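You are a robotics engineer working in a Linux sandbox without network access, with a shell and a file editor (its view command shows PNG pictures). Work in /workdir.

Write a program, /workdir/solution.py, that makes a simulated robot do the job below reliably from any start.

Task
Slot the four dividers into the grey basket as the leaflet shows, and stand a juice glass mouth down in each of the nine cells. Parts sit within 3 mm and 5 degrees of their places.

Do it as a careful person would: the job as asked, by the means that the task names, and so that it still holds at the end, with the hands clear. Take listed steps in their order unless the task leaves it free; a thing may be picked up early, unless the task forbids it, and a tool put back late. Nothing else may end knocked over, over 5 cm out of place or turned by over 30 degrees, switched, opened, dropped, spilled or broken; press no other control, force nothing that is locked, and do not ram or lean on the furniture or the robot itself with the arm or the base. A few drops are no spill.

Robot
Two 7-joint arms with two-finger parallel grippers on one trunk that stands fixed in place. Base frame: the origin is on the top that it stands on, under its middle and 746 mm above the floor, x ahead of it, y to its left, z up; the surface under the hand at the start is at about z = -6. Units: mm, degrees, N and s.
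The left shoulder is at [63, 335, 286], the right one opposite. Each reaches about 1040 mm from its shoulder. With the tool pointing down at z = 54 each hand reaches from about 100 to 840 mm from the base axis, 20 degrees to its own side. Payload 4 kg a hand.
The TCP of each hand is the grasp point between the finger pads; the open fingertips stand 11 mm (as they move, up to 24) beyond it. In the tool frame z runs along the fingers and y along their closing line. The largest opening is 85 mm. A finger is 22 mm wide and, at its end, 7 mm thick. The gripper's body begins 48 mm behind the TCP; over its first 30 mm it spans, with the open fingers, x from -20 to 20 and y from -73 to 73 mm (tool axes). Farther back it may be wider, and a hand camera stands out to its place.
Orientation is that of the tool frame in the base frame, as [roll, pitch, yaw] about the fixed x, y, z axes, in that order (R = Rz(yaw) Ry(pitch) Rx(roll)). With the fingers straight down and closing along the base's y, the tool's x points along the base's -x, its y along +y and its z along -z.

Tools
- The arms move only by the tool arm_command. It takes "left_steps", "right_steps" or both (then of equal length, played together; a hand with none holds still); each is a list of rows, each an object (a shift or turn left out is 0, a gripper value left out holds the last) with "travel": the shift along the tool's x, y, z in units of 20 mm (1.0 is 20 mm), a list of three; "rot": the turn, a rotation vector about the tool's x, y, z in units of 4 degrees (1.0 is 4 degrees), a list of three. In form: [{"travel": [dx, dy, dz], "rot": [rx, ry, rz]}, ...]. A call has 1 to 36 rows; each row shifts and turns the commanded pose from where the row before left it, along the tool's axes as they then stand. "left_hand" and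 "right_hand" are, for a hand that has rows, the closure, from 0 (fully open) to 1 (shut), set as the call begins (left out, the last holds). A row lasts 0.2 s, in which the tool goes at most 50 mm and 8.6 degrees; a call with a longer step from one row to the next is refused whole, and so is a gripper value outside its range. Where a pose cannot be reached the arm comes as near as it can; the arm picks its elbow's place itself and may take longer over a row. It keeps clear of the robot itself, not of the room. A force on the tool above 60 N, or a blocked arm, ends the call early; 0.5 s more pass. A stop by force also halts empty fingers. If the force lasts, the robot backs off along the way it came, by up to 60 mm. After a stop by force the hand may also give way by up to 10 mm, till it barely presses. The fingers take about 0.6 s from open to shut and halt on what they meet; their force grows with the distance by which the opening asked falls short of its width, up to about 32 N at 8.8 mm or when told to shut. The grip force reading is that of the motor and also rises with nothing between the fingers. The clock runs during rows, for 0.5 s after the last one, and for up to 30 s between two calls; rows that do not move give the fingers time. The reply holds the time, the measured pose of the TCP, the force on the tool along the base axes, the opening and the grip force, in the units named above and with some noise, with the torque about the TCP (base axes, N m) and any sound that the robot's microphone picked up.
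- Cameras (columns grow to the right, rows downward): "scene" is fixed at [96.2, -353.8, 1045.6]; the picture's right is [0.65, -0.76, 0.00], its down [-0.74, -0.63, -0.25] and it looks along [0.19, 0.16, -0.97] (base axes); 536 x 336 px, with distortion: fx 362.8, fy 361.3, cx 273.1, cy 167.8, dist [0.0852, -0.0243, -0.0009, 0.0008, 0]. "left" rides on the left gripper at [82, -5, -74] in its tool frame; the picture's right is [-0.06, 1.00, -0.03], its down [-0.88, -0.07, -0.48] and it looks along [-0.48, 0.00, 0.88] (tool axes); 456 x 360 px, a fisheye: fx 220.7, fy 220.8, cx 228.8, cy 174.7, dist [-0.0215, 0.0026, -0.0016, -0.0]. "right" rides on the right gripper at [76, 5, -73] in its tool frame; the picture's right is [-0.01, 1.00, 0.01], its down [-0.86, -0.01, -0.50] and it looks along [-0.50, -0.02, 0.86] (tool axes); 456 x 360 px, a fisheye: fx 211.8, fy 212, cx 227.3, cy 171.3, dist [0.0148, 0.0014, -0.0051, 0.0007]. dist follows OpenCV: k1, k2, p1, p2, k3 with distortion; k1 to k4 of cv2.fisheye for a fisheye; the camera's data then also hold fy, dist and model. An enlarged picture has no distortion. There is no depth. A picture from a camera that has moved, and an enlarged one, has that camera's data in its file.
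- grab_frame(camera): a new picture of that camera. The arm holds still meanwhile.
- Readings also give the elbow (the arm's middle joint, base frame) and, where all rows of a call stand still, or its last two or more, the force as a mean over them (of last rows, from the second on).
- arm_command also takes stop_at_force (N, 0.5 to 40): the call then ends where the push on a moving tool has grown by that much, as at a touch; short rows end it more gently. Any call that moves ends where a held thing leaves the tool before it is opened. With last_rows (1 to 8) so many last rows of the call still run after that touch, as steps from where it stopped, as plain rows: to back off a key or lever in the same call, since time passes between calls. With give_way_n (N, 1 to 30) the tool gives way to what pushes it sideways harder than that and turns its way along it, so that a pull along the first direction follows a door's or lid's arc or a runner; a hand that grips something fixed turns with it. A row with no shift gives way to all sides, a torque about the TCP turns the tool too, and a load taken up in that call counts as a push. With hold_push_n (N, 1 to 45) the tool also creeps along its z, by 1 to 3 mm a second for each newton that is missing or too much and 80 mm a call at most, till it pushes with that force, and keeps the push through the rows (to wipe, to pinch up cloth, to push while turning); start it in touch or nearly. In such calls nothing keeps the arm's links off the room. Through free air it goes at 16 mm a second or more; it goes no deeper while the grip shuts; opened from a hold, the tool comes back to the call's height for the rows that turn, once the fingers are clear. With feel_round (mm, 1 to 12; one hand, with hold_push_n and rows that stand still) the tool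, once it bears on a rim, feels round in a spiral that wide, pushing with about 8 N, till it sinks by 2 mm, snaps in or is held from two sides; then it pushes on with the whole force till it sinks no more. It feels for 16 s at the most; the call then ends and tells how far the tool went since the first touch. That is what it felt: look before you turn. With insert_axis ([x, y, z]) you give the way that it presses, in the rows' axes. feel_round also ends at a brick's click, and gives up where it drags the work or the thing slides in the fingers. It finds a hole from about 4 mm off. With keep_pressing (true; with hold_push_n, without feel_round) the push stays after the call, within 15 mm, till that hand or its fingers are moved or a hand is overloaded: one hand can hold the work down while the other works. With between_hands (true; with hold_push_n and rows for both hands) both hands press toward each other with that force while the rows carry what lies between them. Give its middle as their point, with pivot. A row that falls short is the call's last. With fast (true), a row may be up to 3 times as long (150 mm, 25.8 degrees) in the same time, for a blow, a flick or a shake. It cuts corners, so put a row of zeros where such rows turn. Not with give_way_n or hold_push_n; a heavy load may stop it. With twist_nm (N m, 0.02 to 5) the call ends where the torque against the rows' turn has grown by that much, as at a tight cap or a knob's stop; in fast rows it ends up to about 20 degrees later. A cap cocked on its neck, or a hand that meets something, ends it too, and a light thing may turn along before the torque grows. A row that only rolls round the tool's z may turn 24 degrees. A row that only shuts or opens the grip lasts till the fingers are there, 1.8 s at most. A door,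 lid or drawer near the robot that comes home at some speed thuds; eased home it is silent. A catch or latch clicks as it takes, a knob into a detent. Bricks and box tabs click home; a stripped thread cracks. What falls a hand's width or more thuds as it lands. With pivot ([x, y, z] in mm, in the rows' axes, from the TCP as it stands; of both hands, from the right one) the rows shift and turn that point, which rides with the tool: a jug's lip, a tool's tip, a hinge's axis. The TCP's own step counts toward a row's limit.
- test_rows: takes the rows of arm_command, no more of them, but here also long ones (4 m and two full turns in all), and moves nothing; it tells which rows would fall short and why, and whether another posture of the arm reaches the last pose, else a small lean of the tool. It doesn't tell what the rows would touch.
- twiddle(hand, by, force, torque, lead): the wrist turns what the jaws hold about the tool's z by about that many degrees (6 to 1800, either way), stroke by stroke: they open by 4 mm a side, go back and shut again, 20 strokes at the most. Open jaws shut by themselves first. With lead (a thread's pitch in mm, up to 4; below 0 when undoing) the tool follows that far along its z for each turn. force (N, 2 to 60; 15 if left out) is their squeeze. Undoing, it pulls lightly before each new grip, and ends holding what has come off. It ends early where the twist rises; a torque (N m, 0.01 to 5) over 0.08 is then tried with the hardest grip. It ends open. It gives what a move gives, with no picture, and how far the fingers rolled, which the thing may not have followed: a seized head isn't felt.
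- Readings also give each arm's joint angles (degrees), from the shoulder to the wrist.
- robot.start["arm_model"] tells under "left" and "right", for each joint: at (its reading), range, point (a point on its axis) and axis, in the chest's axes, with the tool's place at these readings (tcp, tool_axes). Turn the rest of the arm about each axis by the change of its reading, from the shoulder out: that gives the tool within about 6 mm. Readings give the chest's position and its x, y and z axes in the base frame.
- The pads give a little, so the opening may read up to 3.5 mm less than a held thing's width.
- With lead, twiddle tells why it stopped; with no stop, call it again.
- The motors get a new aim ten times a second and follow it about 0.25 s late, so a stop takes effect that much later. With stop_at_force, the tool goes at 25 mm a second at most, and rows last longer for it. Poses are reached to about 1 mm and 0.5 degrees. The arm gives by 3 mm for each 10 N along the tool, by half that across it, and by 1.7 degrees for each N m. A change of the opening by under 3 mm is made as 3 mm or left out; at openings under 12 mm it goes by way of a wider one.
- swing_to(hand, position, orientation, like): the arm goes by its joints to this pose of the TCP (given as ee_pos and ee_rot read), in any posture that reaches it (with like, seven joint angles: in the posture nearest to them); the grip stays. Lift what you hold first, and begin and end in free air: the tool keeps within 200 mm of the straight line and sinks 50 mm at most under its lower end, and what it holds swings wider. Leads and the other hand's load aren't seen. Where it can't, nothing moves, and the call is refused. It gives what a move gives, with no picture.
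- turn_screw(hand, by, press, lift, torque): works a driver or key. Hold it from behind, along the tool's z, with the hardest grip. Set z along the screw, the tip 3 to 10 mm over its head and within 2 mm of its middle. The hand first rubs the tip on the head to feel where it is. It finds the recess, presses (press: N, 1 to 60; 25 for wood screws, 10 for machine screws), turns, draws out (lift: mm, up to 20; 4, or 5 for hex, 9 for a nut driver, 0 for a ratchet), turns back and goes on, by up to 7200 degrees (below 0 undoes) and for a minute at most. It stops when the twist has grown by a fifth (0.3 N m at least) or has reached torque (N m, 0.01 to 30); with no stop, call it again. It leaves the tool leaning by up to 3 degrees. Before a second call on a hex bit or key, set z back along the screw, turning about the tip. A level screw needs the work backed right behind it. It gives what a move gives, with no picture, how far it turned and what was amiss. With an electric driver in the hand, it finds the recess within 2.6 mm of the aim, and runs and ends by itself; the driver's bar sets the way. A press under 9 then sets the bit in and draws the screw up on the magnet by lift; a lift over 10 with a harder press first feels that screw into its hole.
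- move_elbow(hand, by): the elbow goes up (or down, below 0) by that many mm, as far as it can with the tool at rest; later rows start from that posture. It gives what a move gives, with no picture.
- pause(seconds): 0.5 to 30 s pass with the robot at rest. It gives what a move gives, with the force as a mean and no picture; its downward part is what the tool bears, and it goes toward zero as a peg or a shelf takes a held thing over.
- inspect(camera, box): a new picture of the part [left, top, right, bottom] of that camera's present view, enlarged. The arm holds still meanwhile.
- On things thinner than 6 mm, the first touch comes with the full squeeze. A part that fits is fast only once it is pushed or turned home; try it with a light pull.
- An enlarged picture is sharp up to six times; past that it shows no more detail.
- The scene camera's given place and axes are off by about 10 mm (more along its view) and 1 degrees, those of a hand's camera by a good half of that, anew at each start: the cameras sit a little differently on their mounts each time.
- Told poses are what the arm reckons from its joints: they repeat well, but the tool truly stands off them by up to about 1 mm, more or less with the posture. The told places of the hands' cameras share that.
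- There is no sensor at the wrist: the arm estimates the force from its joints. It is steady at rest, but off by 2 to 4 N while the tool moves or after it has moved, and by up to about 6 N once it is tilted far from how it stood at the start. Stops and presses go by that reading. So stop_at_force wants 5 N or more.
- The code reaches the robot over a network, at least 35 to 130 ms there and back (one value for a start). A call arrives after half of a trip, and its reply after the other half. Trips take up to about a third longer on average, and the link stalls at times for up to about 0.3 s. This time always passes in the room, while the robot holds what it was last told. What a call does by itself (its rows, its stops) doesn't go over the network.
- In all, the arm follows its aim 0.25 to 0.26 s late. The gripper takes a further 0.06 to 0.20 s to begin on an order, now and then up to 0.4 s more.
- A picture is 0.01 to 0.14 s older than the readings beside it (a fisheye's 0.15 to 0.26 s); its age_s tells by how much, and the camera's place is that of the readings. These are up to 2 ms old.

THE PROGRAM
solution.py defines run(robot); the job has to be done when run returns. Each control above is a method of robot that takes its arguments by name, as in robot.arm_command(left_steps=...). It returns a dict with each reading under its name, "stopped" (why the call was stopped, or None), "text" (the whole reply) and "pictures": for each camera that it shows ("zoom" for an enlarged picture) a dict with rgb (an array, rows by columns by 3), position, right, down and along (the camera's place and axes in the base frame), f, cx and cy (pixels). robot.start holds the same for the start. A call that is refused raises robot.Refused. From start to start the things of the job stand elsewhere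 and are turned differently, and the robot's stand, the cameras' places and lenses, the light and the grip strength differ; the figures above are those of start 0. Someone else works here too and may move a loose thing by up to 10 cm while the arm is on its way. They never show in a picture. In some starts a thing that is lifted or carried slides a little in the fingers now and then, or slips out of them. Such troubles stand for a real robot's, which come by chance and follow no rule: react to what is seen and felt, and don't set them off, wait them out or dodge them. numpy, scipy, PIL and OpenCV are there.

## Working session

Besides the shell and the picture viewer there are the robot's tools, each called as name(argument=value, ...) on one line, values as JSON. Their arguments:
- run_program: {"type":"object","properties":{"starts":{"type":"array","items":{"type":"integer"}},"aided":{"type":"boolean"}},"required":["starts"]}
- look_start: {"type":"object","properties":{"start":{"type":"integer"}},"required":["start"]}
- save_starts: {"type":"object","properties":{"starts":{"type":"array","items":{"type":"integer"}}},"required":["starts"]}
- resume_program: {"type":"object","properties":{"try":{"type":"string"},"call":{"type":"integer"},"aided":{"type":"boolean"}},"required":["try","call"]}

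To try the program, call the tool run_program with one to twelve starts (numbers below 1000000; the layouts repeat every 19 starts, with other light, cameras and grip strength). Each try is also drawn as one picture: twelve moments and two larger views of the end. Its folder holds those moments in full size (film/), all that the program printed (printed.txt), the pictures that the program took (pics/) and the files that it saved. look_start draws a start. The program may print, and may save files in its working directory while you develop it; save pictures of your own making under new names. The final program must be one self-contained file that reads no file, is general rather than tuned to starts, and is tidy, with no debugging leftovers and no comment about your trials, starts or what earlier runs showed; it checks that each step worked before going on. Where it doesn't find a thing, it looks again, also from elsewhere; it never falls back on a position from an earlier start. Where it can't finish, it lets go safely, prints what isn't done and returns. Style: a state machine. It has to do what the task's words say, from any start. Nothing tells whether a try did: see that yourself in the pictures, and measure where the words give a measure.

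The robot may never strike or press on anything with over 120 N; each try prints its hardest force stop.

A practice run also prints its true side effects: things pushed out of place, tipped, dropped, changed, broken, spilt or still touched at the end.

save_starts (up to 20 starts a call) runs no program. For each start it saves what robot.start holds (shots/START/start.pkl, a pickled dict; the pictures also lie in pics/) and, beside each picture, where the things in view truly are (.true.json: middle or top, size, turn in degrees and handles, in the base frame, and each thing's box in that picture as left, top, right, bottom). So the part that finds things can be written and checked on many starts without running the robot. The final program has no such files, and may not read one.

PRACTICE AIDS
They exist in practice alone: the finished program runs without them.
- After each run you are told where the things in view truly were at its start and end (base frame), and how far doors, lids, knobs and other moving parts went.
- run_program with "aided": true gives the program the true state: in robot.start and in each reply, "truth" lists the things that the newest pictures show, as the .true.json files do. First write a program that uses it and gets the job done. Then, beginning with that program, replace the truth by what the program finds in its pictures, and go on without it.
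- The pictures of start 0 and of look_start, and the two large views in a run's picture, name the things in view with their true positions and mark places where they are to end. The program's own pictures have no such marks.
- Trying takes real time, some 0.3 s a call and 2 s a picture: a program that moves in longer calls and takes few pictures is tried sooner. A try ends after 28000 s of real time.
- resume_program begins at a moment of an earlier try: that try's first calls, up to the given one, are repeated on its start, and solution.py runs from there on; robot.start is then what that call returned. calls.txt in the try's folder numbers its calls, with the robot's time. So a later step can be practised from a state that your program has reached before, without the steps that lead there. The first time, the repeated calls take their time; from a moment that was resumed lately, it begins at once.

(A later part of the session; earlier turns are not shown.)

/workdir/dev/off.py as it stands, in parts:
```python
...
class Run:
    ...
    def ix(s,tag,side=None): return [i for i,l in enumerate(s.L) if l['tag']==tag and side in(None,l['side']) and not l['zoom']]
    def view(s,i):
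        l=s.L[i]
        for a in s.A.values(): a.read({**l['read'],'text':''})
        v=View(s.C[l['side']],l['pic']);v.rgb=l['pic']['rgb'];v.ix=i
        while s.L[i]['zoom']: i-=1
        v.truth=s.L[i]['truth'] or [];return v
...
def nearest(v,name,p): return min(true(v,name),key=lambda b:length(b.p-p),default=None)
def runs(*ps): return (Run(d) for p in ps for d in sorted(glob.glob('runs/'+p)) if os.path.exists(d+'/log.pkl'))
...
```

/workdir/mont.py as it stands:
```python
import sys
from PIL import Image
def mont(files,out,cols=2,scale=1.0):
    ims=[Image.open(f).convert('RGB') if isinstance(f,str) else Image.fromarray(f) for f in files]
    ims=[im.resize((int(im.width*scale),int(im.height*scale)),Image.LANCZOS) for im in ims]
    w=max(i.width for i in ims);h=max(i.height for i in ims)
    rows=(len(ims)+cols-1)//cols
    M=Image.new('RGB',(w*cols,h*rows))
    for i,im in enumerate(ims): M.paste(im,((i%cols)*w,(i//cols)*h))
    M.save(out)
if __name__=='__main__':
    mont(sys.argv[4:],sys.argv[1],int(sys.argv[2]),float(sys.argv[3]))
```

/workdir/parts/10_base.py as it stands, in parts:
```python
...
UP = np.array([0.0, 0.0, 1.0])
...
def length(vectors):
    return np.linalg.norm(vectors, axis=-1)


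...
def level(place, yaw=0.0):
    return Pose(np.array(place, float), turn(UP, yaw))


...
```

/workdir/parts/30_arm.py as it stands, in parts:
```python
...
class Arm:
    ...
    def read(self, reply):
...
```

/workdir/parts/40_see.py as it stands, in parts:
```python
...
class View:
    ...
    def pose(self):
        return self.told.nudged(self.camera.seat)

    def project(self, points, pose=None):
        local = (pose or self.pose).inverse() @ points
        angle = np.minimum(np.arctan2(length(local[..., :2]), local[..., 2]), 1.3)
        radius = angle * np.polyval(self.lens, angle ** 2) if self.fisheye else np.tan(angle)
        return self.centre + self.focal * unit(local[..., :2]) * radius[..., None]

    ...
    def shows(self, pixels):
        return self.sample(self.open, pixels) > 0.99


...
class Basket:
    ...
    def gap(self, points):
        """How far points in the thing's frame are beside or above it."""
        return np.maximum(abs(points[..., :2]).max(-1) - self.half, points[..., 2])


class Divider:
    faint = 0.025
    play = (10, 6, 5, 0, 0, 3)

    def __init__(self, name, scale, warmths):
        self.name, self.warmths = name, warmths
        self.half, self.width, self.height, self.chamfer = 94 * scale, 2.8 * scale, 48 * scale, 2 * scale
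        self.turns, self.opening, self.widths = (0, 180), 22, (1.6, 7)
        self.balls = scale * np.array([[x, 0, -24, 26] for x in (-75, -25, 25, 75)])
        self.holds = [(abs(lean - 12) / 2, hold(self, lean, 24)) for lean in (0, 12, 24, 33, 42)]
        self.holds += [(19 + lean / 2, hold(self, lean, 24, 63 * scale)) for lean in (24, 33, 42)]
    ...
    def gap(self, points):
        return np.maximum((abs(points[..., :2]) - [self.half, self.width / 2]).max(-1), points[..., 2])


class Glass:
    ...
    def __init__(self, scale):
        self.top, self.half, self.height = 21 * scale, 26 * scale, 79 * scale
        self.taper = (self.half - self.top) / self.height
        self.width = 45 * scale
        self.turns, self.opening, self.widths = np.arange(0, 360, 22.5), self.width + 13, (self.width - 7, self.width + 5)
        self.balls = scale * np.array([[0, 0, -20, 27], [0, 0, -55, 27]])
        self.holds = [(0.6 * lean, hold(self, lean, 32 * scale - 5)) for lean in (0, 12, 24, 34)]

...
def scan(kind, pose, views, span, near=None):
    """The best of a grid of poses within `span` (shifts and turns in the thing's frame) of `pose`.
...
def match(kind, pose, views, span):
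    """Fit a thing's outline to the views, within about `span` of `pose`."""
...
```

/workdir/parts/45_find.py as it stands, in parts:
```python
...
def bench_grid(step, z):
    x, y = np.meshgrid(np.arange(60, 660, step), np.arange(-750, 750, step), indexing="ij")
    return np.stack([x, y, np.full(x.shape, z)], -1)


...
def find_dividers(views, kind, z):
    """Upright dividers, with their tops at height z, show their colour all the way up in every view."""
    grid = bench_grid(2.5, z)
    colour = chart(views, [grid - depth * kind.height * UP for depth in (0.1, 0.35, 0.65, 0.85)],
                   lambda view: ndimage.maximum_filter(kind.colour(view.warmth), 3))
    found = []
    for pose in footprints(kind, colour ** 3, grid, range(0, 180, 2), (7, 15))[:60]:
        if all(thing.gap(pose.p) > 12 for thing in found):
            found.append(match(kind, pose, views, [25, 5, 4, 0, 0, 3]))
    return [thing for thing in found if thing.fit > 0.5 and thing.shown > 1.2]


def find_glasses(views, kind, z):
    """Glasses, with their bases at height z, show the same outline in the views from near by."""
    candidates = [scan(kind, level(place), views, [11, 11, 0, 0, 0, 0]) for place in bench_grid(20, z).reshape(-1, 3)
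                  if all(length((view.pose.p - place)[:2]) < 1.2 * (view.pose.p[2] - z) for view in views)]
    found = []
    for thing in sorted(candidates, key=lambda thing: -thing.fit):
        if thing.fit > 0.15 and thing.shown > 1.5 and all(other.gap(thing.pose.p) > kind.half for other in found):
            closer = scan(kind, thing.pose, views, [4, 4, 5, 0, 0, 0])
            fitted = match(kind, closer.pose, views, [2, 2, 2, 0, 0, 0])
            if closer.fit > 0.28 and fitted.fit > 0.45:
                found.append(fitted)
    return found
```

View /workdir/v.png

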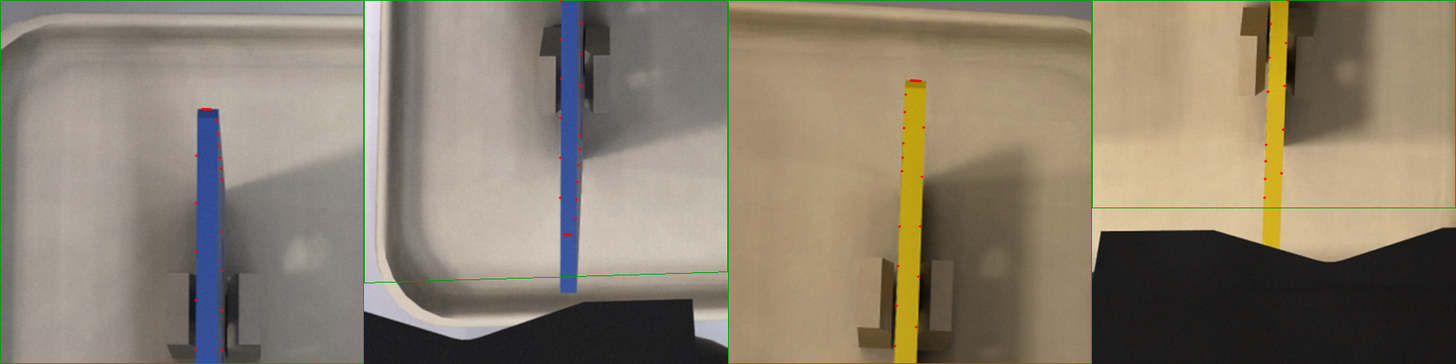

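```bash
cd /workdir && grep -h 'LOOSE' runs/010_start2*/trace.txt | cut -c1-420; cat > dev/mv.py <<'E'
from off import *
for r in runs(*sys.argv[1:]):
    seen={};B=None
    for i,l in enumerate(r.L):
        for t in l['truth'] or []:
            c=np.array(t['centre']);S=seen.setdefault(t['name'],[])
            if t['name']=='glass basket': B=c
            if t['foot_top_z'][0]<6 and B is not None and (length(c-B)>125 or 'basket' in t['name']) and all(length(c-s)>8 for s in S):
                if len(S)>={'juice glass':9,'long divider':2,'cross divider':2}.get(t['name'],1): print(r.name,t['name'],i,l['tag'],c,t['tilt'],'hand',l['read'][l['side']+'_ee_pos'],'prev',r.L[i-1]['tag'],r.L[i-1]['read'][l['side']+'_ee_pos'])
                S.append(c)
E
python3 dev/mv.py '010*'; grep -h 'PLAN' runs/010_start2*/trace.txt | cut -c5-80;  grep -B1 -A12 'STATE approach near right' runs/010_start22/trace.txt | tail -14 | cut -c1-200
```

```text
   # LOOSE 9 j [ 474 -189   78] f0.80; j [ 326 -262   77] f0.89; j [ 328 -170   77] f0.83; j [ 398 -176   76] f0.77; j [ 315 -348   77] f0.68; j [ 386 -353   76] f0.69; j [ 397 -241   77] f0.75; j [ 508 -347   76] f0.63; j [ 510 -264   77] f0.64;
   # LOOSE 14 l [226 317  44] f0.92; l [315 315  44] f0.74; c [440 338  44] f0.83; c [370 326  44] f0.76; j [355 272  84] f0.46; j [ 474 -189   78] f0.80; j [ 326 -262   77] f0.89; j [ 328 -170   77] f0.83; j [ 398 -176   76] f0.77; j [ 315 -348   77] f0.68; j [ 386 -353   76] f0.69; j [ 397 -241   77] f0.75; j [ 508 -347   76] f0.63; j [ 510 -264   77] f0.64;
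   # LOOSE 10 j [ 481 -372   69] f0.73; j [ 426 -428   70] f0.66; j [ 397 -352   70] f0.57; j [ 274 -271   67] f0.60; j [ 299 -476   70] f0.69; j [ 389 -267   68] f0.61; j [ 296 -352   71] f0.51; j [ 454 -283   69] f0.66; j [ 490 -453   72] f0.63; j [ 640 -296   74] f0.47;
   # LOOSE 14 l [273 225  38] f0.78; l [356 207  39] f0.61; c [475 218  37] f0.85; c [408 217  45] f0.65; j [ 481 -372   69] f0.73; j [ 426 -428   70] f0.66; j [ 397 -352   70] f0.57; j [ 274 -271   67] f0.60; j [ 299 -476   70] f0.69; j [ 389 -267   68] f0.61; j [ 296 -352   71] f0.51; j [ 454 -283   69] f0.66; j [ 490 -453   72] f0.63; j [ 640 -296   74] f0.47;
 PLAN left [315.  315.5  44.2] 103 lean 24 [-3.4  0.   2.4]
 PLAN right [226.3 316.8  44.4] 81 lean 12 [-1.8  0.   1.8]
 PLAN right [440.4 338.   44.5] 100 lean 33 [-4.3  0.   2.1]
 PLAN right [369.9 325.8  44.5] 100 lean 12 [-1.8  0.   1.8]
 PLAN right [ 509.7 -264.3   77.3] 23 lean 24 [-1.2  0.  -3.8]
 PLAN right [ 508.2 -347.2   75.9] -112 lean 24 [-1.2  0.  -3.8]
 PLAN right [ 473.5 -189.    78. ] -112 lean 24 [-1.2  0.  -3.8]
 PLAN right [ 398.  -175.8   76.3] -45 lean 24 [-1.2  0.  -3.8]
 PLAN right [ 396.8 -240.7   76.5] -135 lean 24 [-1.2  0.  -3.8]
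 PLAN right [ 385.5 -352.8   75.8] -135 lean 24 [-1.2  0.  -3.8]
 PLAN right [354.9 272.1  83.9] 23 lean 24 [-1.2  0.  -3.8]
 PLAN right [ 328.1 -170.2   76.7] -45 lean 12 [-0.7  0.  -4.6]
 PLAN right [ 326.1 -261.7   77.4] -67 lean 12 [-0.7  0.  -4.6]
 PLAN right [ 315.1 -348.    76.9] -158 lean 24 [-1.2  0.  -3.8]
 PLAN left [355.8 207.4  39. ] 92 lean 24 [-3.4  0.   2.4]
 PLAN left [273.2 224.9  37.7] 88 lean 33 [-4.3  0.   2.1]
 PLAN left [475.5 217.9  37.3] 88 lean 12 [-1.8  0.   1.8]
 PLAN left [408.3 217.   44.6] 88 lean 12 [-1.8  0.   1.8]
 PLAN right [ 490.3 -452.9   71.7] -112 lean 24 [-1.9  0.  -1.3]
 PLAN right [ 481.  -371.7   68.6] -158 lean 12 [-1.1  0.  -2.1]
 PLAN right [ 454.3 -282.8   68.8] -158 lean 12 [-1.1  0.  -2.1]
 PLAN right [ 425.7 -428.    69.6] -135 lean 12 [-1.1  0.  -2.1]
 PLAN right [ 397.  -352.5   69.7] -90 lean 12 [-1.1  0.  -2.1]
 PLAN right [ 388.6 -267.4   68.2] -90 lean 12 [-1.1  0.  -2.1]
 PLAN right [ 298.9 -476.1   69.7] -158 lean 0 [ 0.   0.  -3.9]
 PLAN right [ 295.6 -351.7   71.1] -112 lean 34 [-2.4  0.  -1.4]
 PLAN right [ 274.1 -271.3   66.7] -112 lean 34 [-2.4  0.  -1.4]
664 pic 192
   # MATCH inspect see_basket basket d [0.3 0.  0.1] [0. 0. 0.] fit 0.82 shown 3.6 err [ 0.   1.5 -1.1] 0.1
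--
   # STATE choose near right glass cpu 272
   # STATE approach near right glass cpu 272
   # TROUBLE approach no arm finds a way to a juice glass high 114.2
   # STATE retire near right glass cpu 273
665 swing right t 1080.4 [ 199.8 -319.8  290. ] [-180.    -0.1  -44.8] F [ 0.3 -1.1  1.2] w 85.2 dq 4.0 [-121   29 -148  126   15   79  -78] [ -57 -492  657]
666 swing right t 1082.3 [ 200.  -420.6  289.8] [-180.    -0.1  -44.8] F [-0.8  0.7 -1.4] w 85.2 dq 3.0 [-133   33 -135  124   23   82  -55] [-105 -482  642]
667 swing right t 1089.3 [ 280.2 -179.8  214.8] [179.8 -25.1   0.1] F [-0.6 -2.9 -0.3] w 85.2 dq 4.0 [ -62   12 -126  138   47   47  -96] [  86 -410  698]
668 swing right t 1099.4 [294.7 -44.8 260.1] [ 180.    20.1 -180. ] F [-1.4 -0.4 -0.1] w 85.2 dq 0.0 [  9  15 -67 113  38  62  86] [ 161 -323  694]
669 arm_c right t 1100.1 [294.8 -44.8 260.2] [ 180.    20.1 -180. ] F [-1.5 -0.3  0. ] w 85.2 T [ 21 -39   7]
670 pic 193
671 pic 194
```

```bash
cd /workdir && grep -h 'align juice\|SEAT.*glass\|verify judge juice' runs/010_start20/trace.txt | sed 's/\[0. 0. 0.\]//; s/shown ...//; s/MATCH//' | cut -c6-100 | head -18; awk '/STATE align middle centre/,/STATE verify/' runs/010_start20/trace.txt | grep -v '#\|pic' | cut -c1-125; python3 - <<'E'
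import sys;sys.path+=['dev']
from off import *
mont([r.L[-1]['pic']['rgb'][::-1,::-1] for r in runs('010*')],'v.png',2,1.5)
E
```

```text
 align align juice_glass d [ 0.  -0.5  6. ]  fit 0.81  err [ 0.4 -0.6 -2.6] 0.0
SEAT far_right_glass [ 0.   0.1 -3.2]
 verify judge juice_glass d [-0.1  0.8  0. ]  fit 0.69  err [ 1.3  1.5 -0.4] 0.0
 align align juice_glass d [-0.  -0.9  5.4]  fit 0.73  err [-0.6 -0.7 -3.7] 0.0
SEAT far_centre_glass [-0.2 -0.5 -2.8]
 verify judge juice_glass d [ 0.6 -0.3  0. ]  fit 0.64  err [ 0.8 -0.6 -1.8] 0.0
 align align juice_glass d [-0.  -0.3  3.1]  fit 0.60  err [-0.9  0.4 -5.2] 0.0
SEAT far_left_glass [ 0.5 -0.2 -0.6]
 verify judge juice_glass d [ 0.2 -2.6  0. ]  fit 0.77  err [ 1.2  0.1 -2. ] 0.0
 align align juice_glass d [ 0.  -0.8  6.2]  fit 0.68  err [ 0.5  0.1 -3.9] 0.0
SEAT middle_right_glass [-0.2 -0.5 -5. ]
 verify judge juice_glass d [ 0.7 -0.7  0. ]  fit 0.53  err [ 1.1 -0.  -0.9] 0.0
 align align juice_glass d [ 0.  -1.1  5.5]  fit 0.59  err [-0.3 -0.9 -3.8] 0.0
SEAT middle_centre_glass [-0.1  1.2 -4.3]
 verify judge juice_glass d [1.6 0.3 0. ]  fit 0.65  err [ 0.9  0.  -0.7] 0.0
 align align juice_glass d [ 0.  -0.6  6.2]  fit 0.67  err [-0.7  0.1 -3.3] 0.0
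SEAT middle_left_glass [ 0.6  0.9 -3.5]
 verify judge juice_glass d [ 1.4 -0.2  0. ]  fit 0.69  err [ 1.3 -0.  -1.5] 0.0
446 arm_c right t 879.9 [374.9  24.8 155.7] [-180.   -24.   -38.5] F [ 1.6 -0.1  0. ] w 44.4 T [-1 21  9]
447 arm_c right t 880.7 [374.5  24.7 156.1] [-180.   -24.   -38.5] F [ 1.3 -0.2  0.5] w 44.4 T [10 17  8]
451 arm_c right t 882.6 [375.4  25.3 154.2] [-180.   -24.   -38.6] F [1.2 0.1 0.4] w 44.4 T [ 5 26 19]
452 arm_c right t 883.9 [374.8  24.5 146.2] [-180.   -24.   -38.5] F [-0.7 -1.2  1.7] w 44.4 T [ 8 -6 26]
453 arm_c right t 884.7 [375.8  26.  154.4] [-180.   -23.9  -38.6] F [ 0.9 -0.3  1.7] w 44.4 T [16 27 14]
454 arm_c right t 885.9 [375.2  25.3 146.2] [-180.   -24.   -38.5] F [ 1.4 -1.8  0.9] w 44.4 T [27 24 16]
455 arm_c right t 891.5 [375.9  26.   75.5] [-180.   -24.1  -38.6] F [-1.5 -1.3  4.6] w 44.4 T [10 -8 15]
456 arm_c right t 893.1 [376.   25.9  75.5] [-180.   -24.   -38.5] F [-0.4 -0.9  0.3] w 56.9 T [17 -2 17]
457 arm_c right t 894.7 [375.1  25.7 138.1] [-180.   -24.   -38.5] F [ 2.9 -2.6 -0.4] w 56.9 T [21 37 20]
458 arm_c right t 896.2 [375.1  25.7 138. ] [-180.   -24.   -38.5] F [ 3.  -2.3 -0.1] w 85.2 T [19 39 16]
```

View /workdir/v.png

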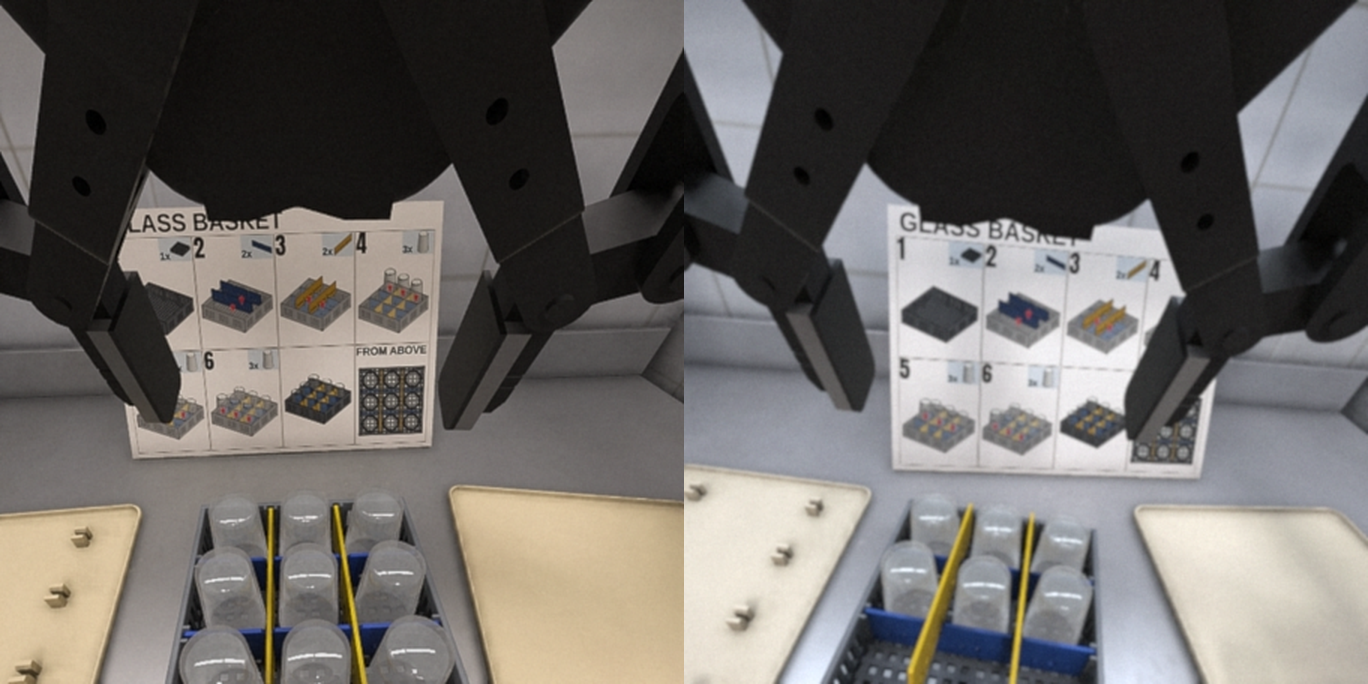

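```bash
cd /workdir && cat > dev/ed.py <<'E'
class Ed:
    def __init__(s,f): s.f='/workdir/'+f;s.s=open(s.f).read()
    def __enter__(s): return s
    def __exit__(s,*a):
        if a[0] is None: open(s.f,'w').write(s.s)
    def r(s,a,b):
        assert a in s.s,'missing: '+a[:60];s.s=s.s.replace(a,b)
    def span(s,a,b,new):
        i=s.s.index(a);j=len(s.s) if b is None else s.s.index(b,i);s.s=s.s[:i]+new+s.s[j:]
E
PYTHONPATH=dev python3 - <<'E'
from ed import Ed
with Ed('parts/45_find.py') as e:
    e.r("[25, 5, 4, 0, 0, 3]","[25, 5, 0, 0, 0, 3]")
    e.span("def find_glasses",None,'''def find_glasses(views, kind, z):
    """Glasses, with their bases at height z, show the same outline in every view."""
    grid = bench_grid(16, z).reshape(-1, 3)
    grid = grid[np.all([view.shows(view.project(grid - kind.height / 2 * UP)) for view in views], 0)]
    candidates = sorted((scan(kind, level(place), views, [9, 9, 0, 0, 0, 0]) for place in grid), key=lambda thing: -thing.fit)
    found = []
    for thing in candidates:
        if thing.fit > 0.15 and all(other.gap(thing.pose.p) > kind.half for other in found):
            closer = scan(kind, thing.pose, views, [4, 4, 3, 0, 0, 0])
            fitted = match(kind, closer.pose, views, [2, 2, 0, 0, 0, 0])
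            if closer.fit * fitted.fit > GT and fitted.shown > 1:
                found.append(replace(fitted, fit=closer.fit * fitted.fit))
    return found
GT=0.2
''')
with Ed('parts/40_see.py') as e:
    e.r("32 * scale - 5","32 * scale - 7");e.r("play = (10, 6, 5, 0, 0, 3)","play = (10, 6, 4, 0, 0, 3)")
E
cat > dev/f1.py <<'E'
import off;from off import *
off.GT=.05
for r in runs(*sys.argv[1:]):
    I=r.ix('search');z0=r.M[0]['basket'].p[2]-54*r.scale;good=[];bad=[];dv=[];t=time.time()
    for i,j in zip(I[::2],I[1::2]):
        V=[r.view(i+1),r.view(j+1)]
        for n,k in r.K.items():
            if n=='basket': continue
            for f in (find_glasses if 'juice' in n else find_dividers)(V,k,z0+4+k.height):
                b=nearest(V[0],n,f.pose.p);d=99 if b is None else length((f.pose.p-b.p)[:2])
                (dv if 'div' in n else good if d<8 else bad).append([d,100*f.fit])
    print(r.name,'glasses',len(good),np.sort(np.array(good)[:,1])[:3].round(),'maxerr %.1f'%np.max(good,0)[0],'bad',bad and np.sort(np.array(bad)[:,1])[-2:].round(),'div',*np.array(dv).T,'%.0fs'%(time.time()-t))
E
python3 dev/f1.py '010*'
```

```text
010_20 glasses 9 [42. 46. 47.] maxerr 3.0 bad [14. 18.] div [1.2 1.8 1.3 2. ] [93.7 82.9 93.4 89.5] 28s
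010_22 glasses 9 [25. 32. 34.] maxerr 3.3 bad [16. 20.] div [2.3 2.  0.5 1.1] [86.9 69.1 90.8 76.3] 25s
```

```bash
cd /workdir && ls && cat mk.sh && wc -l parts/*.py && cat parts/10_base.py parts/20_kin.py
```

```text
__pycache__
dev
m_left.png
m_right.png
m_scene.png
mk.sh
mont.py
parts
pics
runs
shots
solution.py
start0
summ.py
v.png
#!/bin/sh
cd /workdir; cat parts/[1-5]*.py > solution.py; [ "$1" = final ] || cat dev/dbg2.py >> solution.py; python3 -m py_compile solution.py; wc -l solution.py
   91 parts/10_base.py
   74 parts/20_kin.py
  326 parts/30_arm.py
  329 parts/40_see.py
  117 parts/45_find.py
  349 parts/50_job.py
 1286 total
"""Slot four dividers into the glass basket and stand a glass mouth down in each of its nine cells.

Lengths are in mm, angles in degrees, places in the robot's base frame.
"""
import functools
import heapq
import itertools
from dataclasses import dataclass, replace
from enum import Enum, auto

import cv2
import numpy as np
from scipy import ndimage
from scipy.optimize import least_squares
from scipy.spatial.transform import Rotation

UP = np.array([0.0, 0.0, 1.0])


class Trouble(Exception):
    """A step did not work."""


def wrap(angle, period=360.0):
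    return (angle + period / 2) % period - period / 2


def heading(yaw):
    return np.array([np.cos(np.radians(yaw)), np.sin(np.radians(yaw)), 0.0])


def length(vectors):
    return np.linalg.norm(vectors, axis=-1)


def unit(vectors):
    return vectors / np.maximum(length(vectors), 1e-9)[..., None]


def turn(axis, angle):
    """Rotation matrices about one unit axis, for one angle or an array of angles."""
    cross = np.cross(np.eye(3), axis)
    angle = np.radians(np.asarray(angle, float))[..., None, None]
    return np.eye(3) + np.sin(angle) * cross + (1 - np.cos(angle)) * (cross @ cross)


@dataclass(frozen=True)
class Pose:
    """A frame: its origin, and its axes as columns."""
    p: np.ndarray
    R: np.ndarray

    def __matmul__(self, other):
        if isinstance(other, Pose):
            return Pose(self @ other.p, self.R @ other.R)
        return np.asarray(other, float) @ self.R.T + self.p

    def inverse(self):
        return Pose(-self.p @ self.R, self.R.T)

    def shifted(self, by):
        return Pose(self.p + by, self.R)

    def raised(self, by):
        return self.shifted(by * UP)

    def nudged(self, six):
        """This frame shifted along, and turned about, its own axes."""
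        return self @ Pose(np.asarray(six[:3], float), Rotation.from_rotvec(six[3:], degrees=True).as_matrix())

    def angle_to(self, other):
        return np.degrees(Rotation.from_matrix(self.R.T @ other.R).magnitude())

    @property
    def yaw(self):
        return np.degrees(np.arctan2(self.R[1, 0], self.R[0, 0]))


def level(place, yaw=0.0):
    return Pose(np.array(place, float), turn(UP, yaw))


def corners(pose, half, depth=0.0):
    """The corners of a square box that hangs from a frame."""
    return pose @ list(itertools.product((-half, half), (-half, half), (-depth, 0)))


def pointing_down(place, yaw, lean=0.0):
    """A tool pose with the camera on the side `yaw`; `lean` tips the wrist away from that side."""
    return Pose(np.array(place, float), Rotation.from_euler("xyz", [180, -lean, yaw], degrees=True).as_matrix())


# ---------------------------------------------------------------- kinematics

class Kinematics:
    """Forward and inverse kinematics of one arm, for many postures at once."""

    def __init__(self, start, side):
        model = start["arm_model"][side]
        chest = Pose(np.array(start["chest position"]), np.array(start["chest axes"]).T)
        self.zero = np.array(model["at"])
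        self.limits = np.array(model["range"])
        self.points = chest @ model["point"]
        self.axes = unit(np.array(model["axis"]) @ chest.R.T)
        self.tool = chest @ Pose(np.array(model["tcp"]), np.array(model["tool_axes"]).T)
        points, axes, tcp, tool_axes = (a[0] for a in self.forward(np.zeros((1, 7))))
        self.senses = np.sign(axes.sum(1))
        self.upright_tool = tool_axes
        self.shoulder = np.array([*points[0, :2], points[1, 2]])
        self.upper, self.fore, self.hand = np.diff([*points[[1, 3, 5], 2], tcp[2]])

    def forward(self, joints):
        """The joints' places and axes, the TCP and the tool's axes."""
        R = np.tile(np.eye(3), (len(joints), 1, 1))
        place = np.tile(self.points[0], (len(joints), 1))
        places, axes = [], []
        for k, link in enumerate(np.diff([*self.points, self.tool.p], axis=0)):
            places.append(place)
            axes.append(R @ self.axes[k])
            R = R @ turn(self.axes[k], joints[:, k] - self.zero[k])
            place = place + R @ link
        return np.stack(places, 1), np.stack(axes, 1), place, R @ self.tool.R

    def solve(self, joints, p, R, rounds=3):
        """The postures nearest to `joints` that reach the poses (p, R), and which of them do."""
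        for left in range(rounds, -1, -1):
            places, axes, tcp, tool_axes = self.forward(joints)
            miss = np.hstack([(p - tcp) / self.hand, np.cross(tool_axes, R, axis=-2).sum(-1) / 2])
            if not left:
                return joints, length(miss) < 0.01
            jacobian = np.concatenate([np.cross(axes, tcp[:, None] - places) / self.hand, axes], 2)
            normal = jacobian.transpose(0, 2, 1) @ jacobian + 1e-3 * np.eye(6)
            joints = joints + np.degrees(jacobian @ np.linalg.solve(normal, miss[..., None]))[..., 0]

    def postures(self, p, R, swivel, flipped):
        """Postures for the poses (p, R), and which of them reach.

        The elbow is swung by `swivel` from its highest place; `flipped` turns the shoulder the other way round.
        """
        reach = p - self.hand * R[:, :, 2] - self.shoulder
        span, along = length(reach)[:, None], unit(reach)
        ahead = np.minimum((self.upper ** 2 - self.fore ** 2 + span ** 2) / (2 * span), self.upper - 1)
        high = unit(UP - along * along[:, 2:])
        swivel = np.radians(swivel)[:, None]
        out = high * np.cos(swivel) + np.cross(along, high) * np.sin(swivel)
        elbow = ahead * along + np.sqrt(self.upper ** 2 - ahead ** 2) * out
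        upper, fore = unit(elbow), unit(reach - elbow)
        hinge = unit(np.cross(upper, fore))
        bend = np.degrees(np.arccos(np.clip((upper * fore).sum(1), -1, 1)))
        upper_axes = np.stack([np.cross(hinge, upper), hinge, upper], 2)
        wrist_axes = np.stack([np.cross(hinge, fore), hinge, fore], 1) @ R @ self.upright_tool.T
        joints = np.column_stack([*self.zyz(upper_axes), bend, *self.zyz(wrist_axes)]) * self.senses
        joints[flipped, :3] = joints[flipped, :3] * [1, -1, 1] + [180, 0, 180]
        joints, reached = self.solve(joints, p, R)
        return wrap(joints), reached

    @staticmethod
    def zyz(R):
        return np.degrees([np.arctan2(R[:, 1, 2], R[:, 0, 2]), np.arccos(np.clip(R[:, 2, 2], -1, 1)),
                           np.arctan2(R[:, 2, 1], -R[:, 2, 0])])

    def slack(self, joints):
        """How far each joint is from the nearer end of its range."""
        return np.minimum(joints - self.limits[:, 0], self.limits[:, 1] - joints)
```

```bash
cd /workdir && cat parts/30_arm.py
```

```text
# ---------------------------------------------------------------- moving the arms

SIDE_ROOM = 545          # the arms keep within this of the middle of the work, sideways
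LOW_ROOM = (335, 595)    # beyond this x they keep below this z, for the shelves
CLUTTER_TOP = 100        # nothing on the bench but the leaflet is higher
ARM_GAP = 30             # between the two arms
POST_RADIUS = 55         # of the mast and the shoulders' columns
SWIVELS = np.arange(-105, 106, 15)
HAND_BALLS = np.array([  # x, y, z, radius in the tool frame
    [0, 0, -255, 48], [0, 0, -205, 48], [0, 0, -155, 48], [0, 0, -105, 44], [50, 0, -160, 40],
    [0, 45, -60, 27], [0, -45, -60, 27], [80, 0, -80, 30], [0, 0, 5, 20]], float)
CAMERA_PLACE = np.array([80.0, 0.0, -74.0])
FINGER_WIDTH = 22
WIDE_OPEN = 85
NO_LOAD = np.zeros((0, 4))


def fingertip(opening):
    """How far the fingertips stand beyond the TCP."""
    return 24 - 13 * (max(opening, 0) / 85) ** 2.3


def finger_points(opening):
    """Points on the outside of the fingers and their knuckles, in the tool frame."""
    return np.array([[x, side * (opening / 2 + out), fingertip(opening) - back] for side in (-1, 1)
                     for x in (-FINGER_WIDTH / 2, 0, FINGER_WIDTH / 2)
                     for out, back in ((0, 0), (7, 0), (9, 15), (11, 30), (25, 42), (40, 60))])


class Room:
    """The space that the arms allow themselves at a bench between walls and under shelves."""

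    def __init__(self):
        self.middle = None

    def clearance(self, centres, radii):
        x, y, z = np.moveaxis(centres, -1, 0)
        left, right, leaflet = 415, -415, 480
        if self.middle is not None:
            left, right = max(left, self.middle[1] + SIDE_ROOM), min(right, self.middle[1] - SIDE_ROOM)
            leaflet = max(leaflet, self.middle[0] + 140)
        before, below = LOW_ROOM[0] - 0.12 * abs(y) - x, LOW_ROOM[1] - z
        shelf = np.where((before > 0) & (below > 0), np.hypot(before, below), np.maximum(before, below))
        stand = np.maximum(0.81 * (leaflet - x) + 0.59 * z, z - 275)
        if self.middle is not None:
            stand = np.maximum(stand, abs(y - self.middle[1]) - 300)
        stand = np.where(z < CLUTTER_TOP, np.inf, stand)
        return (np.minimum.reduce([left - y, y - right, shelf, stand, 770 - x, x + 260]) - radii).min(-1)


class Arm:
    """One arm: its readings, the pose that it was told to take, and safe ways of moving it."""

    def __init__(self, robot, side, room):
        self.robot, self.side, self.room = robot, side, room
        self.outward = 1 if side == "left" else -1
        self.kinematics = Kinematics(robot.start, side)
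        self.other = None
        self.load = NO_LOAD
        self.parked = False
        self.refused = []
        self.sore_spots = np.zeros((0, 3))
        self.read(robot.start)
        self.aim = self.pose

    def read(self, reply):
        def own(name):
            return np.array(reply[f"{self.side}_{name}"], float)

        self.pose = Pose(own("ee_pos"), Rotation.from_euler("xyz", own("ee_rot"), degrees=True).as_matrix())
        self.joints, self.force = own("joint angles"), own("ft_force")
        self.width = float(own("grip_width"))
        self.report = reply["text"]

    # Judging postures.

    def balls(self, joints, load=NO_LOAD):
        """Balls that cover the arm in each posture: centres, radii, and the TCP."""
        places, _, tcp, tool_axes = self.kinematics.forward(joints)
        shoulder, elbow, wrist = places[:, 1], places[:, 3], places[:, 5]
        links = [shoulder + (elbow - shoulder) * t for t in (0.4, 0.6, 0.8, 1.0)]
        links += [elbow + (wrist - elbow) * t for t in (0.25, 0.5, 0.75, 1.0)]
        hand = np.vstack([HAND_BALLS, load])
        centres = np.concatenate([np.stack(links, 1), tcp[:, None] + hand[:, :3] @ tool_axes.transpose(0, 2, 1)], 1)
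        return centres, np.array([52, 52, 56, 72, 52, 46, 46, 56, *hand[:, 3]]), tcp

    def clearances(self, joints, load=NO_LOAD):
        """Per posture: the gaps to the room and to the robot's stand, the lowest point, and the TCP."""
        centres, radii, tcp = self.balls(joints, load)
        room = self.room.clearance(centres, radii)
        for spot in self.sore_spots:
            room = np.minimum(room, (length(centres - spot) - radii).min(1))
        gaps = [length(centres[..., :2]) - POST_RADIUS]
        for arm in (self, self.other):
            offset = centres - arm.kinematics.shoulder
            gaps.append(np.hypot(length(offset[..., :2]), np.maximum(offset[..., 2], 0)) - POST_RADIUS)
        return room, (np.minimum.reduce(gaps) - radii).min(1), (centres[..., 2] - radii).min(1), tcp

    def elbow_room(self, joints, other_joints, load=NO_LOAD):
        """Per posture: the gap to the other arm in any of its postures."""
        centres, radii, _ = self.balls(joints, load)
        others, other_radii, _ = self.other.balls(np.atleast_2d(other_joints), self.other.load)
        return np.min([(length(centres[:, :, None] - other) - other_radii).min(2) - radii for other in others], (0, 2))

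    def strain(self, joints):
        """How awkward each posture is; infinite where it is not allowed."""
        room, itself, _, _ = self.clearances(joints)
        slack = self.kinematics.slack(joints)
        cost = (np.maximum(40 - room, 0) + np.maximum(25 - itself, 0) + 1.5 * np.maximum(18 - slack, 0).sum(1)
                + np.maximum(25 - abs(joints[:, 5]), 0) + np.maximum(45 - joints[:, 3], 0))
        return np.where((room > 0) & (itself > 0) & (slack.min(1) > 3), cost, np.inf)

    def options(self, poses, height=None):
        """Postures from which each pose is reached by sinking straight down from `height`.

        Gives the strains [pose, choice] and the postures [pose, choice, joint] at that height.
        """
        swivels, flips = (a.ravel() for a in np.broadcast_arrays(SWIVELS, [[[False], [True]]] * len(poses)))
        p = np.repeat([pose.p for pose in poses], 2 * len(SWIVELS), 0)
        R = np.repeat([pose.R for pose in poses], 2 * len(SWIVELS), 0)
        rise = 0 * p if height is None else (height - p[:, 2:]) * UP
        top, reached = self.kinematics.postures(p + rise, R, swivels, flips)
        costs = np.where(reached, self.strain(top), np.inf)
        kept = np.isfinite(costs)
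        lower = top[kept]
        for share in () if height is None else (0.5, 0.0):
            lower, reached = self.kinematics.solve(lower, (p + share * rise)[kept], R[kept])
            costs[kept] = np.maximum(costs[kept], np.where(reached, self.strain(lower), np.inf))
        return (costs + 0.05 * abs(swivels)).reshape(len(poses), -1), top.reshape(len(poses), -1, 7)

    @staticmethod
    def effort(a, b):
        return 0.1 * abs(a - b).max(-1) + 0.02 * abs(a - b).sum(-1)

    # Long moves, by the joints.

    def free_ways(self, starts, ends):
        """Which straight ways in joint space are no tighter than their ends, or else free."""
        starts, ends = np.broadcast_arrays(np.atleast_2d(starts), np.atleast_2d(ends))
        share = np.linspace(0, 1, 21)[None, :, None]
        joints = starts[:, None] * (1 - share) + ends[:, None] * share
        joints = joints.reshape(-1, 7)
        measures = self.elbow_room(joints, self.other.joints, self.load), *self.clearances(joints, self.load)
        *gaps, tcp = (a.reshape(len(starts), 21, *a.shape[1:]) for a in measures)
        free = np.ones(len(starts), bool)
        for gap, wanted in zip(gaps, (ARM_GAP, 10, 20, CLUTTER_TOP + 10)):
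            free &= gap.min(1) >= np.minimum(wanted, gap[:, [0, -1]].min(1) - 2)
        for posture in self.refused:
            free &= abs(joints - posture)[:, :6].max(1).reshape(-1, 21)[:, 1:].min(1) > 8
        chord = unit(tcp[:, -1:] - tcp[:, :1])
        bow = length(np.cross(tcp - tcp[:, :1], chord)).max(1)
        return free & (bow < 170) & (tcp[..., 2].min(1) > tcp[:, [0, -1], 2].min(1) - 40)

    def stopovers(self):
        """Easy postures all over the bench, high enough to carry things."""
        poses = [pointing_down([x, self.outward * y, z], yaw, lean)
                 for x, z in ((200, 290), (280, 215), (420, 205)) for y in (-240, -100, 40, 180, 320, 420, 520)
                 for yaw in range(0, 360, 45) for lean in (0, 25)]
        costs, postures = self.options(poses)
        return postures[costs < 35]

    def route(self, goal):
        """The postures to pass on the way to `goal`, or None: a best-first search over the stopovers."""
        if self.free_ways(self.joints, goal)[0]:
            return []
        stops = self.stopovers()
        home, ahead = self.free_ways(stops, goal), self.effort(stops, goal)
        unseen = np.arange(len(stops))
        frontier = [(0.0, 0.0, [])]
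        for _ in range(200 if home.any() else 0):
            if not frontier or not len(unseen):
                break
            _, spent, path = heapq.heappop(frontier)
            here = stops[path[-1]] if path else self.joints
            steps = self.effort(stops, here) + 2
            near = unseen[np.argsort(steps[unseen] + 0.5 * ahead[unseen])[:80 if path else 500]]
            near = near[self.free_ways(here, stops[near])]
            if home[near].any():
                return self.shortened([*stops[path], stops[min(near[home[near]], key=(steps + ahead).item)]], goal)
            unseen = np.setdiff1d(unseen, near)
            for k in near:
                heapq.heappush(frontier, (0.3 * (spent + steps[k]) + ahead[k], spent + steps[k], [*path, k]))
        return None

    def shortened(self, stops, goal):
        kept, left = [self.joints], [*stops, goal]
        while left:
            farthest = np.flatnonzero(self.free_ways(kept[-1], np.array(left)))[-1]
            kept, left = [*kept, left[farthest]], left[farthest + 1:]
        return kept[1:-1]

    def swing(self, joints, pose=None, halvings=2):
        """Go straight to a posture, in shorter parts if need be; False if the robot refuses."""
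        if pose is None:
            _, _, tcp, tool_axes = self.kinematics.forward(joints[None])
            pose = Pose(tcp[0], tool_axes[0])
        before = self.joints
        try:
            reply = self.robot.swing_to(hand=self.side, position=pose.p.tolist(), like=joints.tolist(),
                                        orientation=Rotation.from_matrix(pose.R).as_euler("xyz", degrees=True).tolist())
        except self.robot.Refused:
            if halvings:
                return self.swing((before + joints) / 2, None, halvings - 1) and self.swing(joints, pose, halvings - 1)
            self.refused.append(joints)
            return False
        self.read(reply)
        self.aim = pose
        if reply["stopped"]:
            self.aim = self.pose
            self.note_bump(reply["stopped"], joints - before)
            raise Trouble(reply["stopped"])
        return True

    def follow_route(self, joints, pose=None):
        self.refused = []
        for _ in range(4):
            stops = self.route(joints)
            if stops is None:
                break
            if all(self.swing(stop) for stop in stops) and self.swing(joints, pose):
                return True
        return False

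    def note_bump(self, why, way):
        """Remember where a link met the room, so that later postures keep off that spot."""
        if "something outside" in why:
            centres, radii, _ = self.balls(np.array([self.joints, self.joints + way / max(abs(way).max(), 1)]))
            balls = [3] if "upper arm" in why else [5, 7]
            spots = centres[0, balls] + unit(centres[1, balls] - centres[0, balls]) * radii[balls, None]
            self.sore_spots = np.vstack([self.sore_spots, spots])

    def travel(self, joints, pose):
        """Go to a pose in a given posture; False if there is no way."""
        lowered, _ = self.kinematics.solve(joints[None], pose.p[None] - 140 * UP, pose.R[None])
        self.other.park(joints, *lowered)
        if self.elbow_room(np.array([joints, *lowered]), self.other.joints).min() < ARM_GAP:
            return False
        self.parked = False
        return self.follow_route(joints, pose)

    def reach(self, poses, height=None, extra=0.0):
        """Go to the easiest of the poses, or to `height` over it, and give its index."""
        costs, postures = self.options(poses, height)
        costs = costs + np.reshape(extra, (-1, 1)) + self.effort(postures, self.joints)
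        for _ in range(8):
            which = np.unravel_index(costs.argmin(), costs.shape)
            if np.isinf(costs[which]):
                break
            pose = poses[which[0]]
            if self.travel(postures[which], pose if height is None else pose.raised(height - pose.p[2])):
                return which[0]
            costs[abs(postures - postures[which]).max(-1) < 25] = np.inf
        raise Trouble(f"the {self.side} arm finds no safe way to {np.round(poses[0].p)}")

    # Short moves, along straight lines.

    def rows(self, poses, step):
        rows, here = [], self.aim
        for pose in poses:
            spin = Rotation.from_matrix(here.R.T @ pose.R).as_rotvec(degrees=True)
            count = int(max(1, np.ceil(length(pose.p - here.p) / step), np.ceil(length(spin) / 6)))
            for k in range(count):
                axes = here.R @ Rotation.from_rotvec(spin * k / count, degrees=True).as_matrix()
                rows.append({"travel": ((pose.p - here.p) @ axes / count / 20).tolist(),
                             "rot": (spin / count / 4).tolist()})
            here = pose
        return rows

    def can_glide(self, *poses):
        return "fall short" not in self.robot.test_rows(**{f"{self.side}_steps": self.rows(poses, 40)})["text"]

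    def glide(self, *poses, step=25, rest=0, touch=None, opening=None):
        """Move through the poses. With `touch` (N) the move may end at a contact, and then gives True."""
        rows = self.rows(poses, step) + [{}] * rest
        settings = {} if touch is None else {"stop_at_force": touch}
        if opening is not None:
            settings[f"{self.side}_hand"] = float(np.clip(1 - opening / 85, 0, 1))
        origin, before = self.aim, self.joints
        for first in range(0, len(rows), 36):
            reply = self.robot.arm_command(**{f"{self.side}_steps": rows[first:first + 36]}, **settings)
            self.read(reply)
            if reply["stopped"] and "as much as was asked" in reply["stopped"]:
                way = unit(poses[-1].p - origin.p)
                self.aim = Pose(origin.p + way * ((self.pose.p - origin.p) @ way), poses[-1].R)
                return True
            if reply["stopped"] or "out of reach" in reply["text"]:
                self.aim = self.pose
                self.note_bump(reply["stopped"] or "", self.joints - before)
                raise Trouble(reply["stopped"] or "a pose is out of reach")
        self.aim = poses[-1]
        return False

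    def settle_on(self, pose):
        """Come down onto a pose, aiming off by as much as the arm misses it sideways."""
        aim = pose
        for _ in range(4):
            self.glide(aim.raised(8))
            self.glide(aim, step=3)
            miss = (pose.p - self.pose.p) * [1, 1, 0]
            if length(miss) < 0.35:
                return
            aim = aim.shifted(miss)

    def grip(self, opening):
        self.glide(self.aim, rest=1, opening=opening)

    def rise(self, lowest=CLUTTER_TOP + 25, step=25):
        """Lift the hand straight up till it and its load clear the things on the bench."""
        missing = lowest - self.clearances(self.joints[None], self.load)[2][0]
        if missing > 3:
            self.glide(self.aim.raised(missing), step=step)

    def park(self, *other_goals):
        """Get out of the way of the other arm as it stands and in its goal postures, on the arm's own side."""
        busy = [self.other.joints, *other_goals]
        if self.parked and self.elbow_room(self.joints[None], busy)[0] > 2 * ARM_GAP:
            return
        self.rise()
        postures = self.stopovers()
        places, _, tcp, _ = self.kinematics.forward(postures)
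        aside = self.outward * np.array([tcp[:, 1], places[:, 5, 1]])
        wanted = 330 + max(0, 0 if self.room.middle is None else self.outward * self.room.middle[1])
        costs = (self.strain(postures) + self.effort(postures, self.joints) + 0.15 * tcp[:, 0]
                 + 0.4 * np.maximum(wanted - aside, 0).sum(0) + 2 * np.maximum(100 - self.elbow_room(postures, busy), 0))
        self.parked = any(self.follow_route(goal) for goal in postures[np.argsort(costs)[:24:3]])
```

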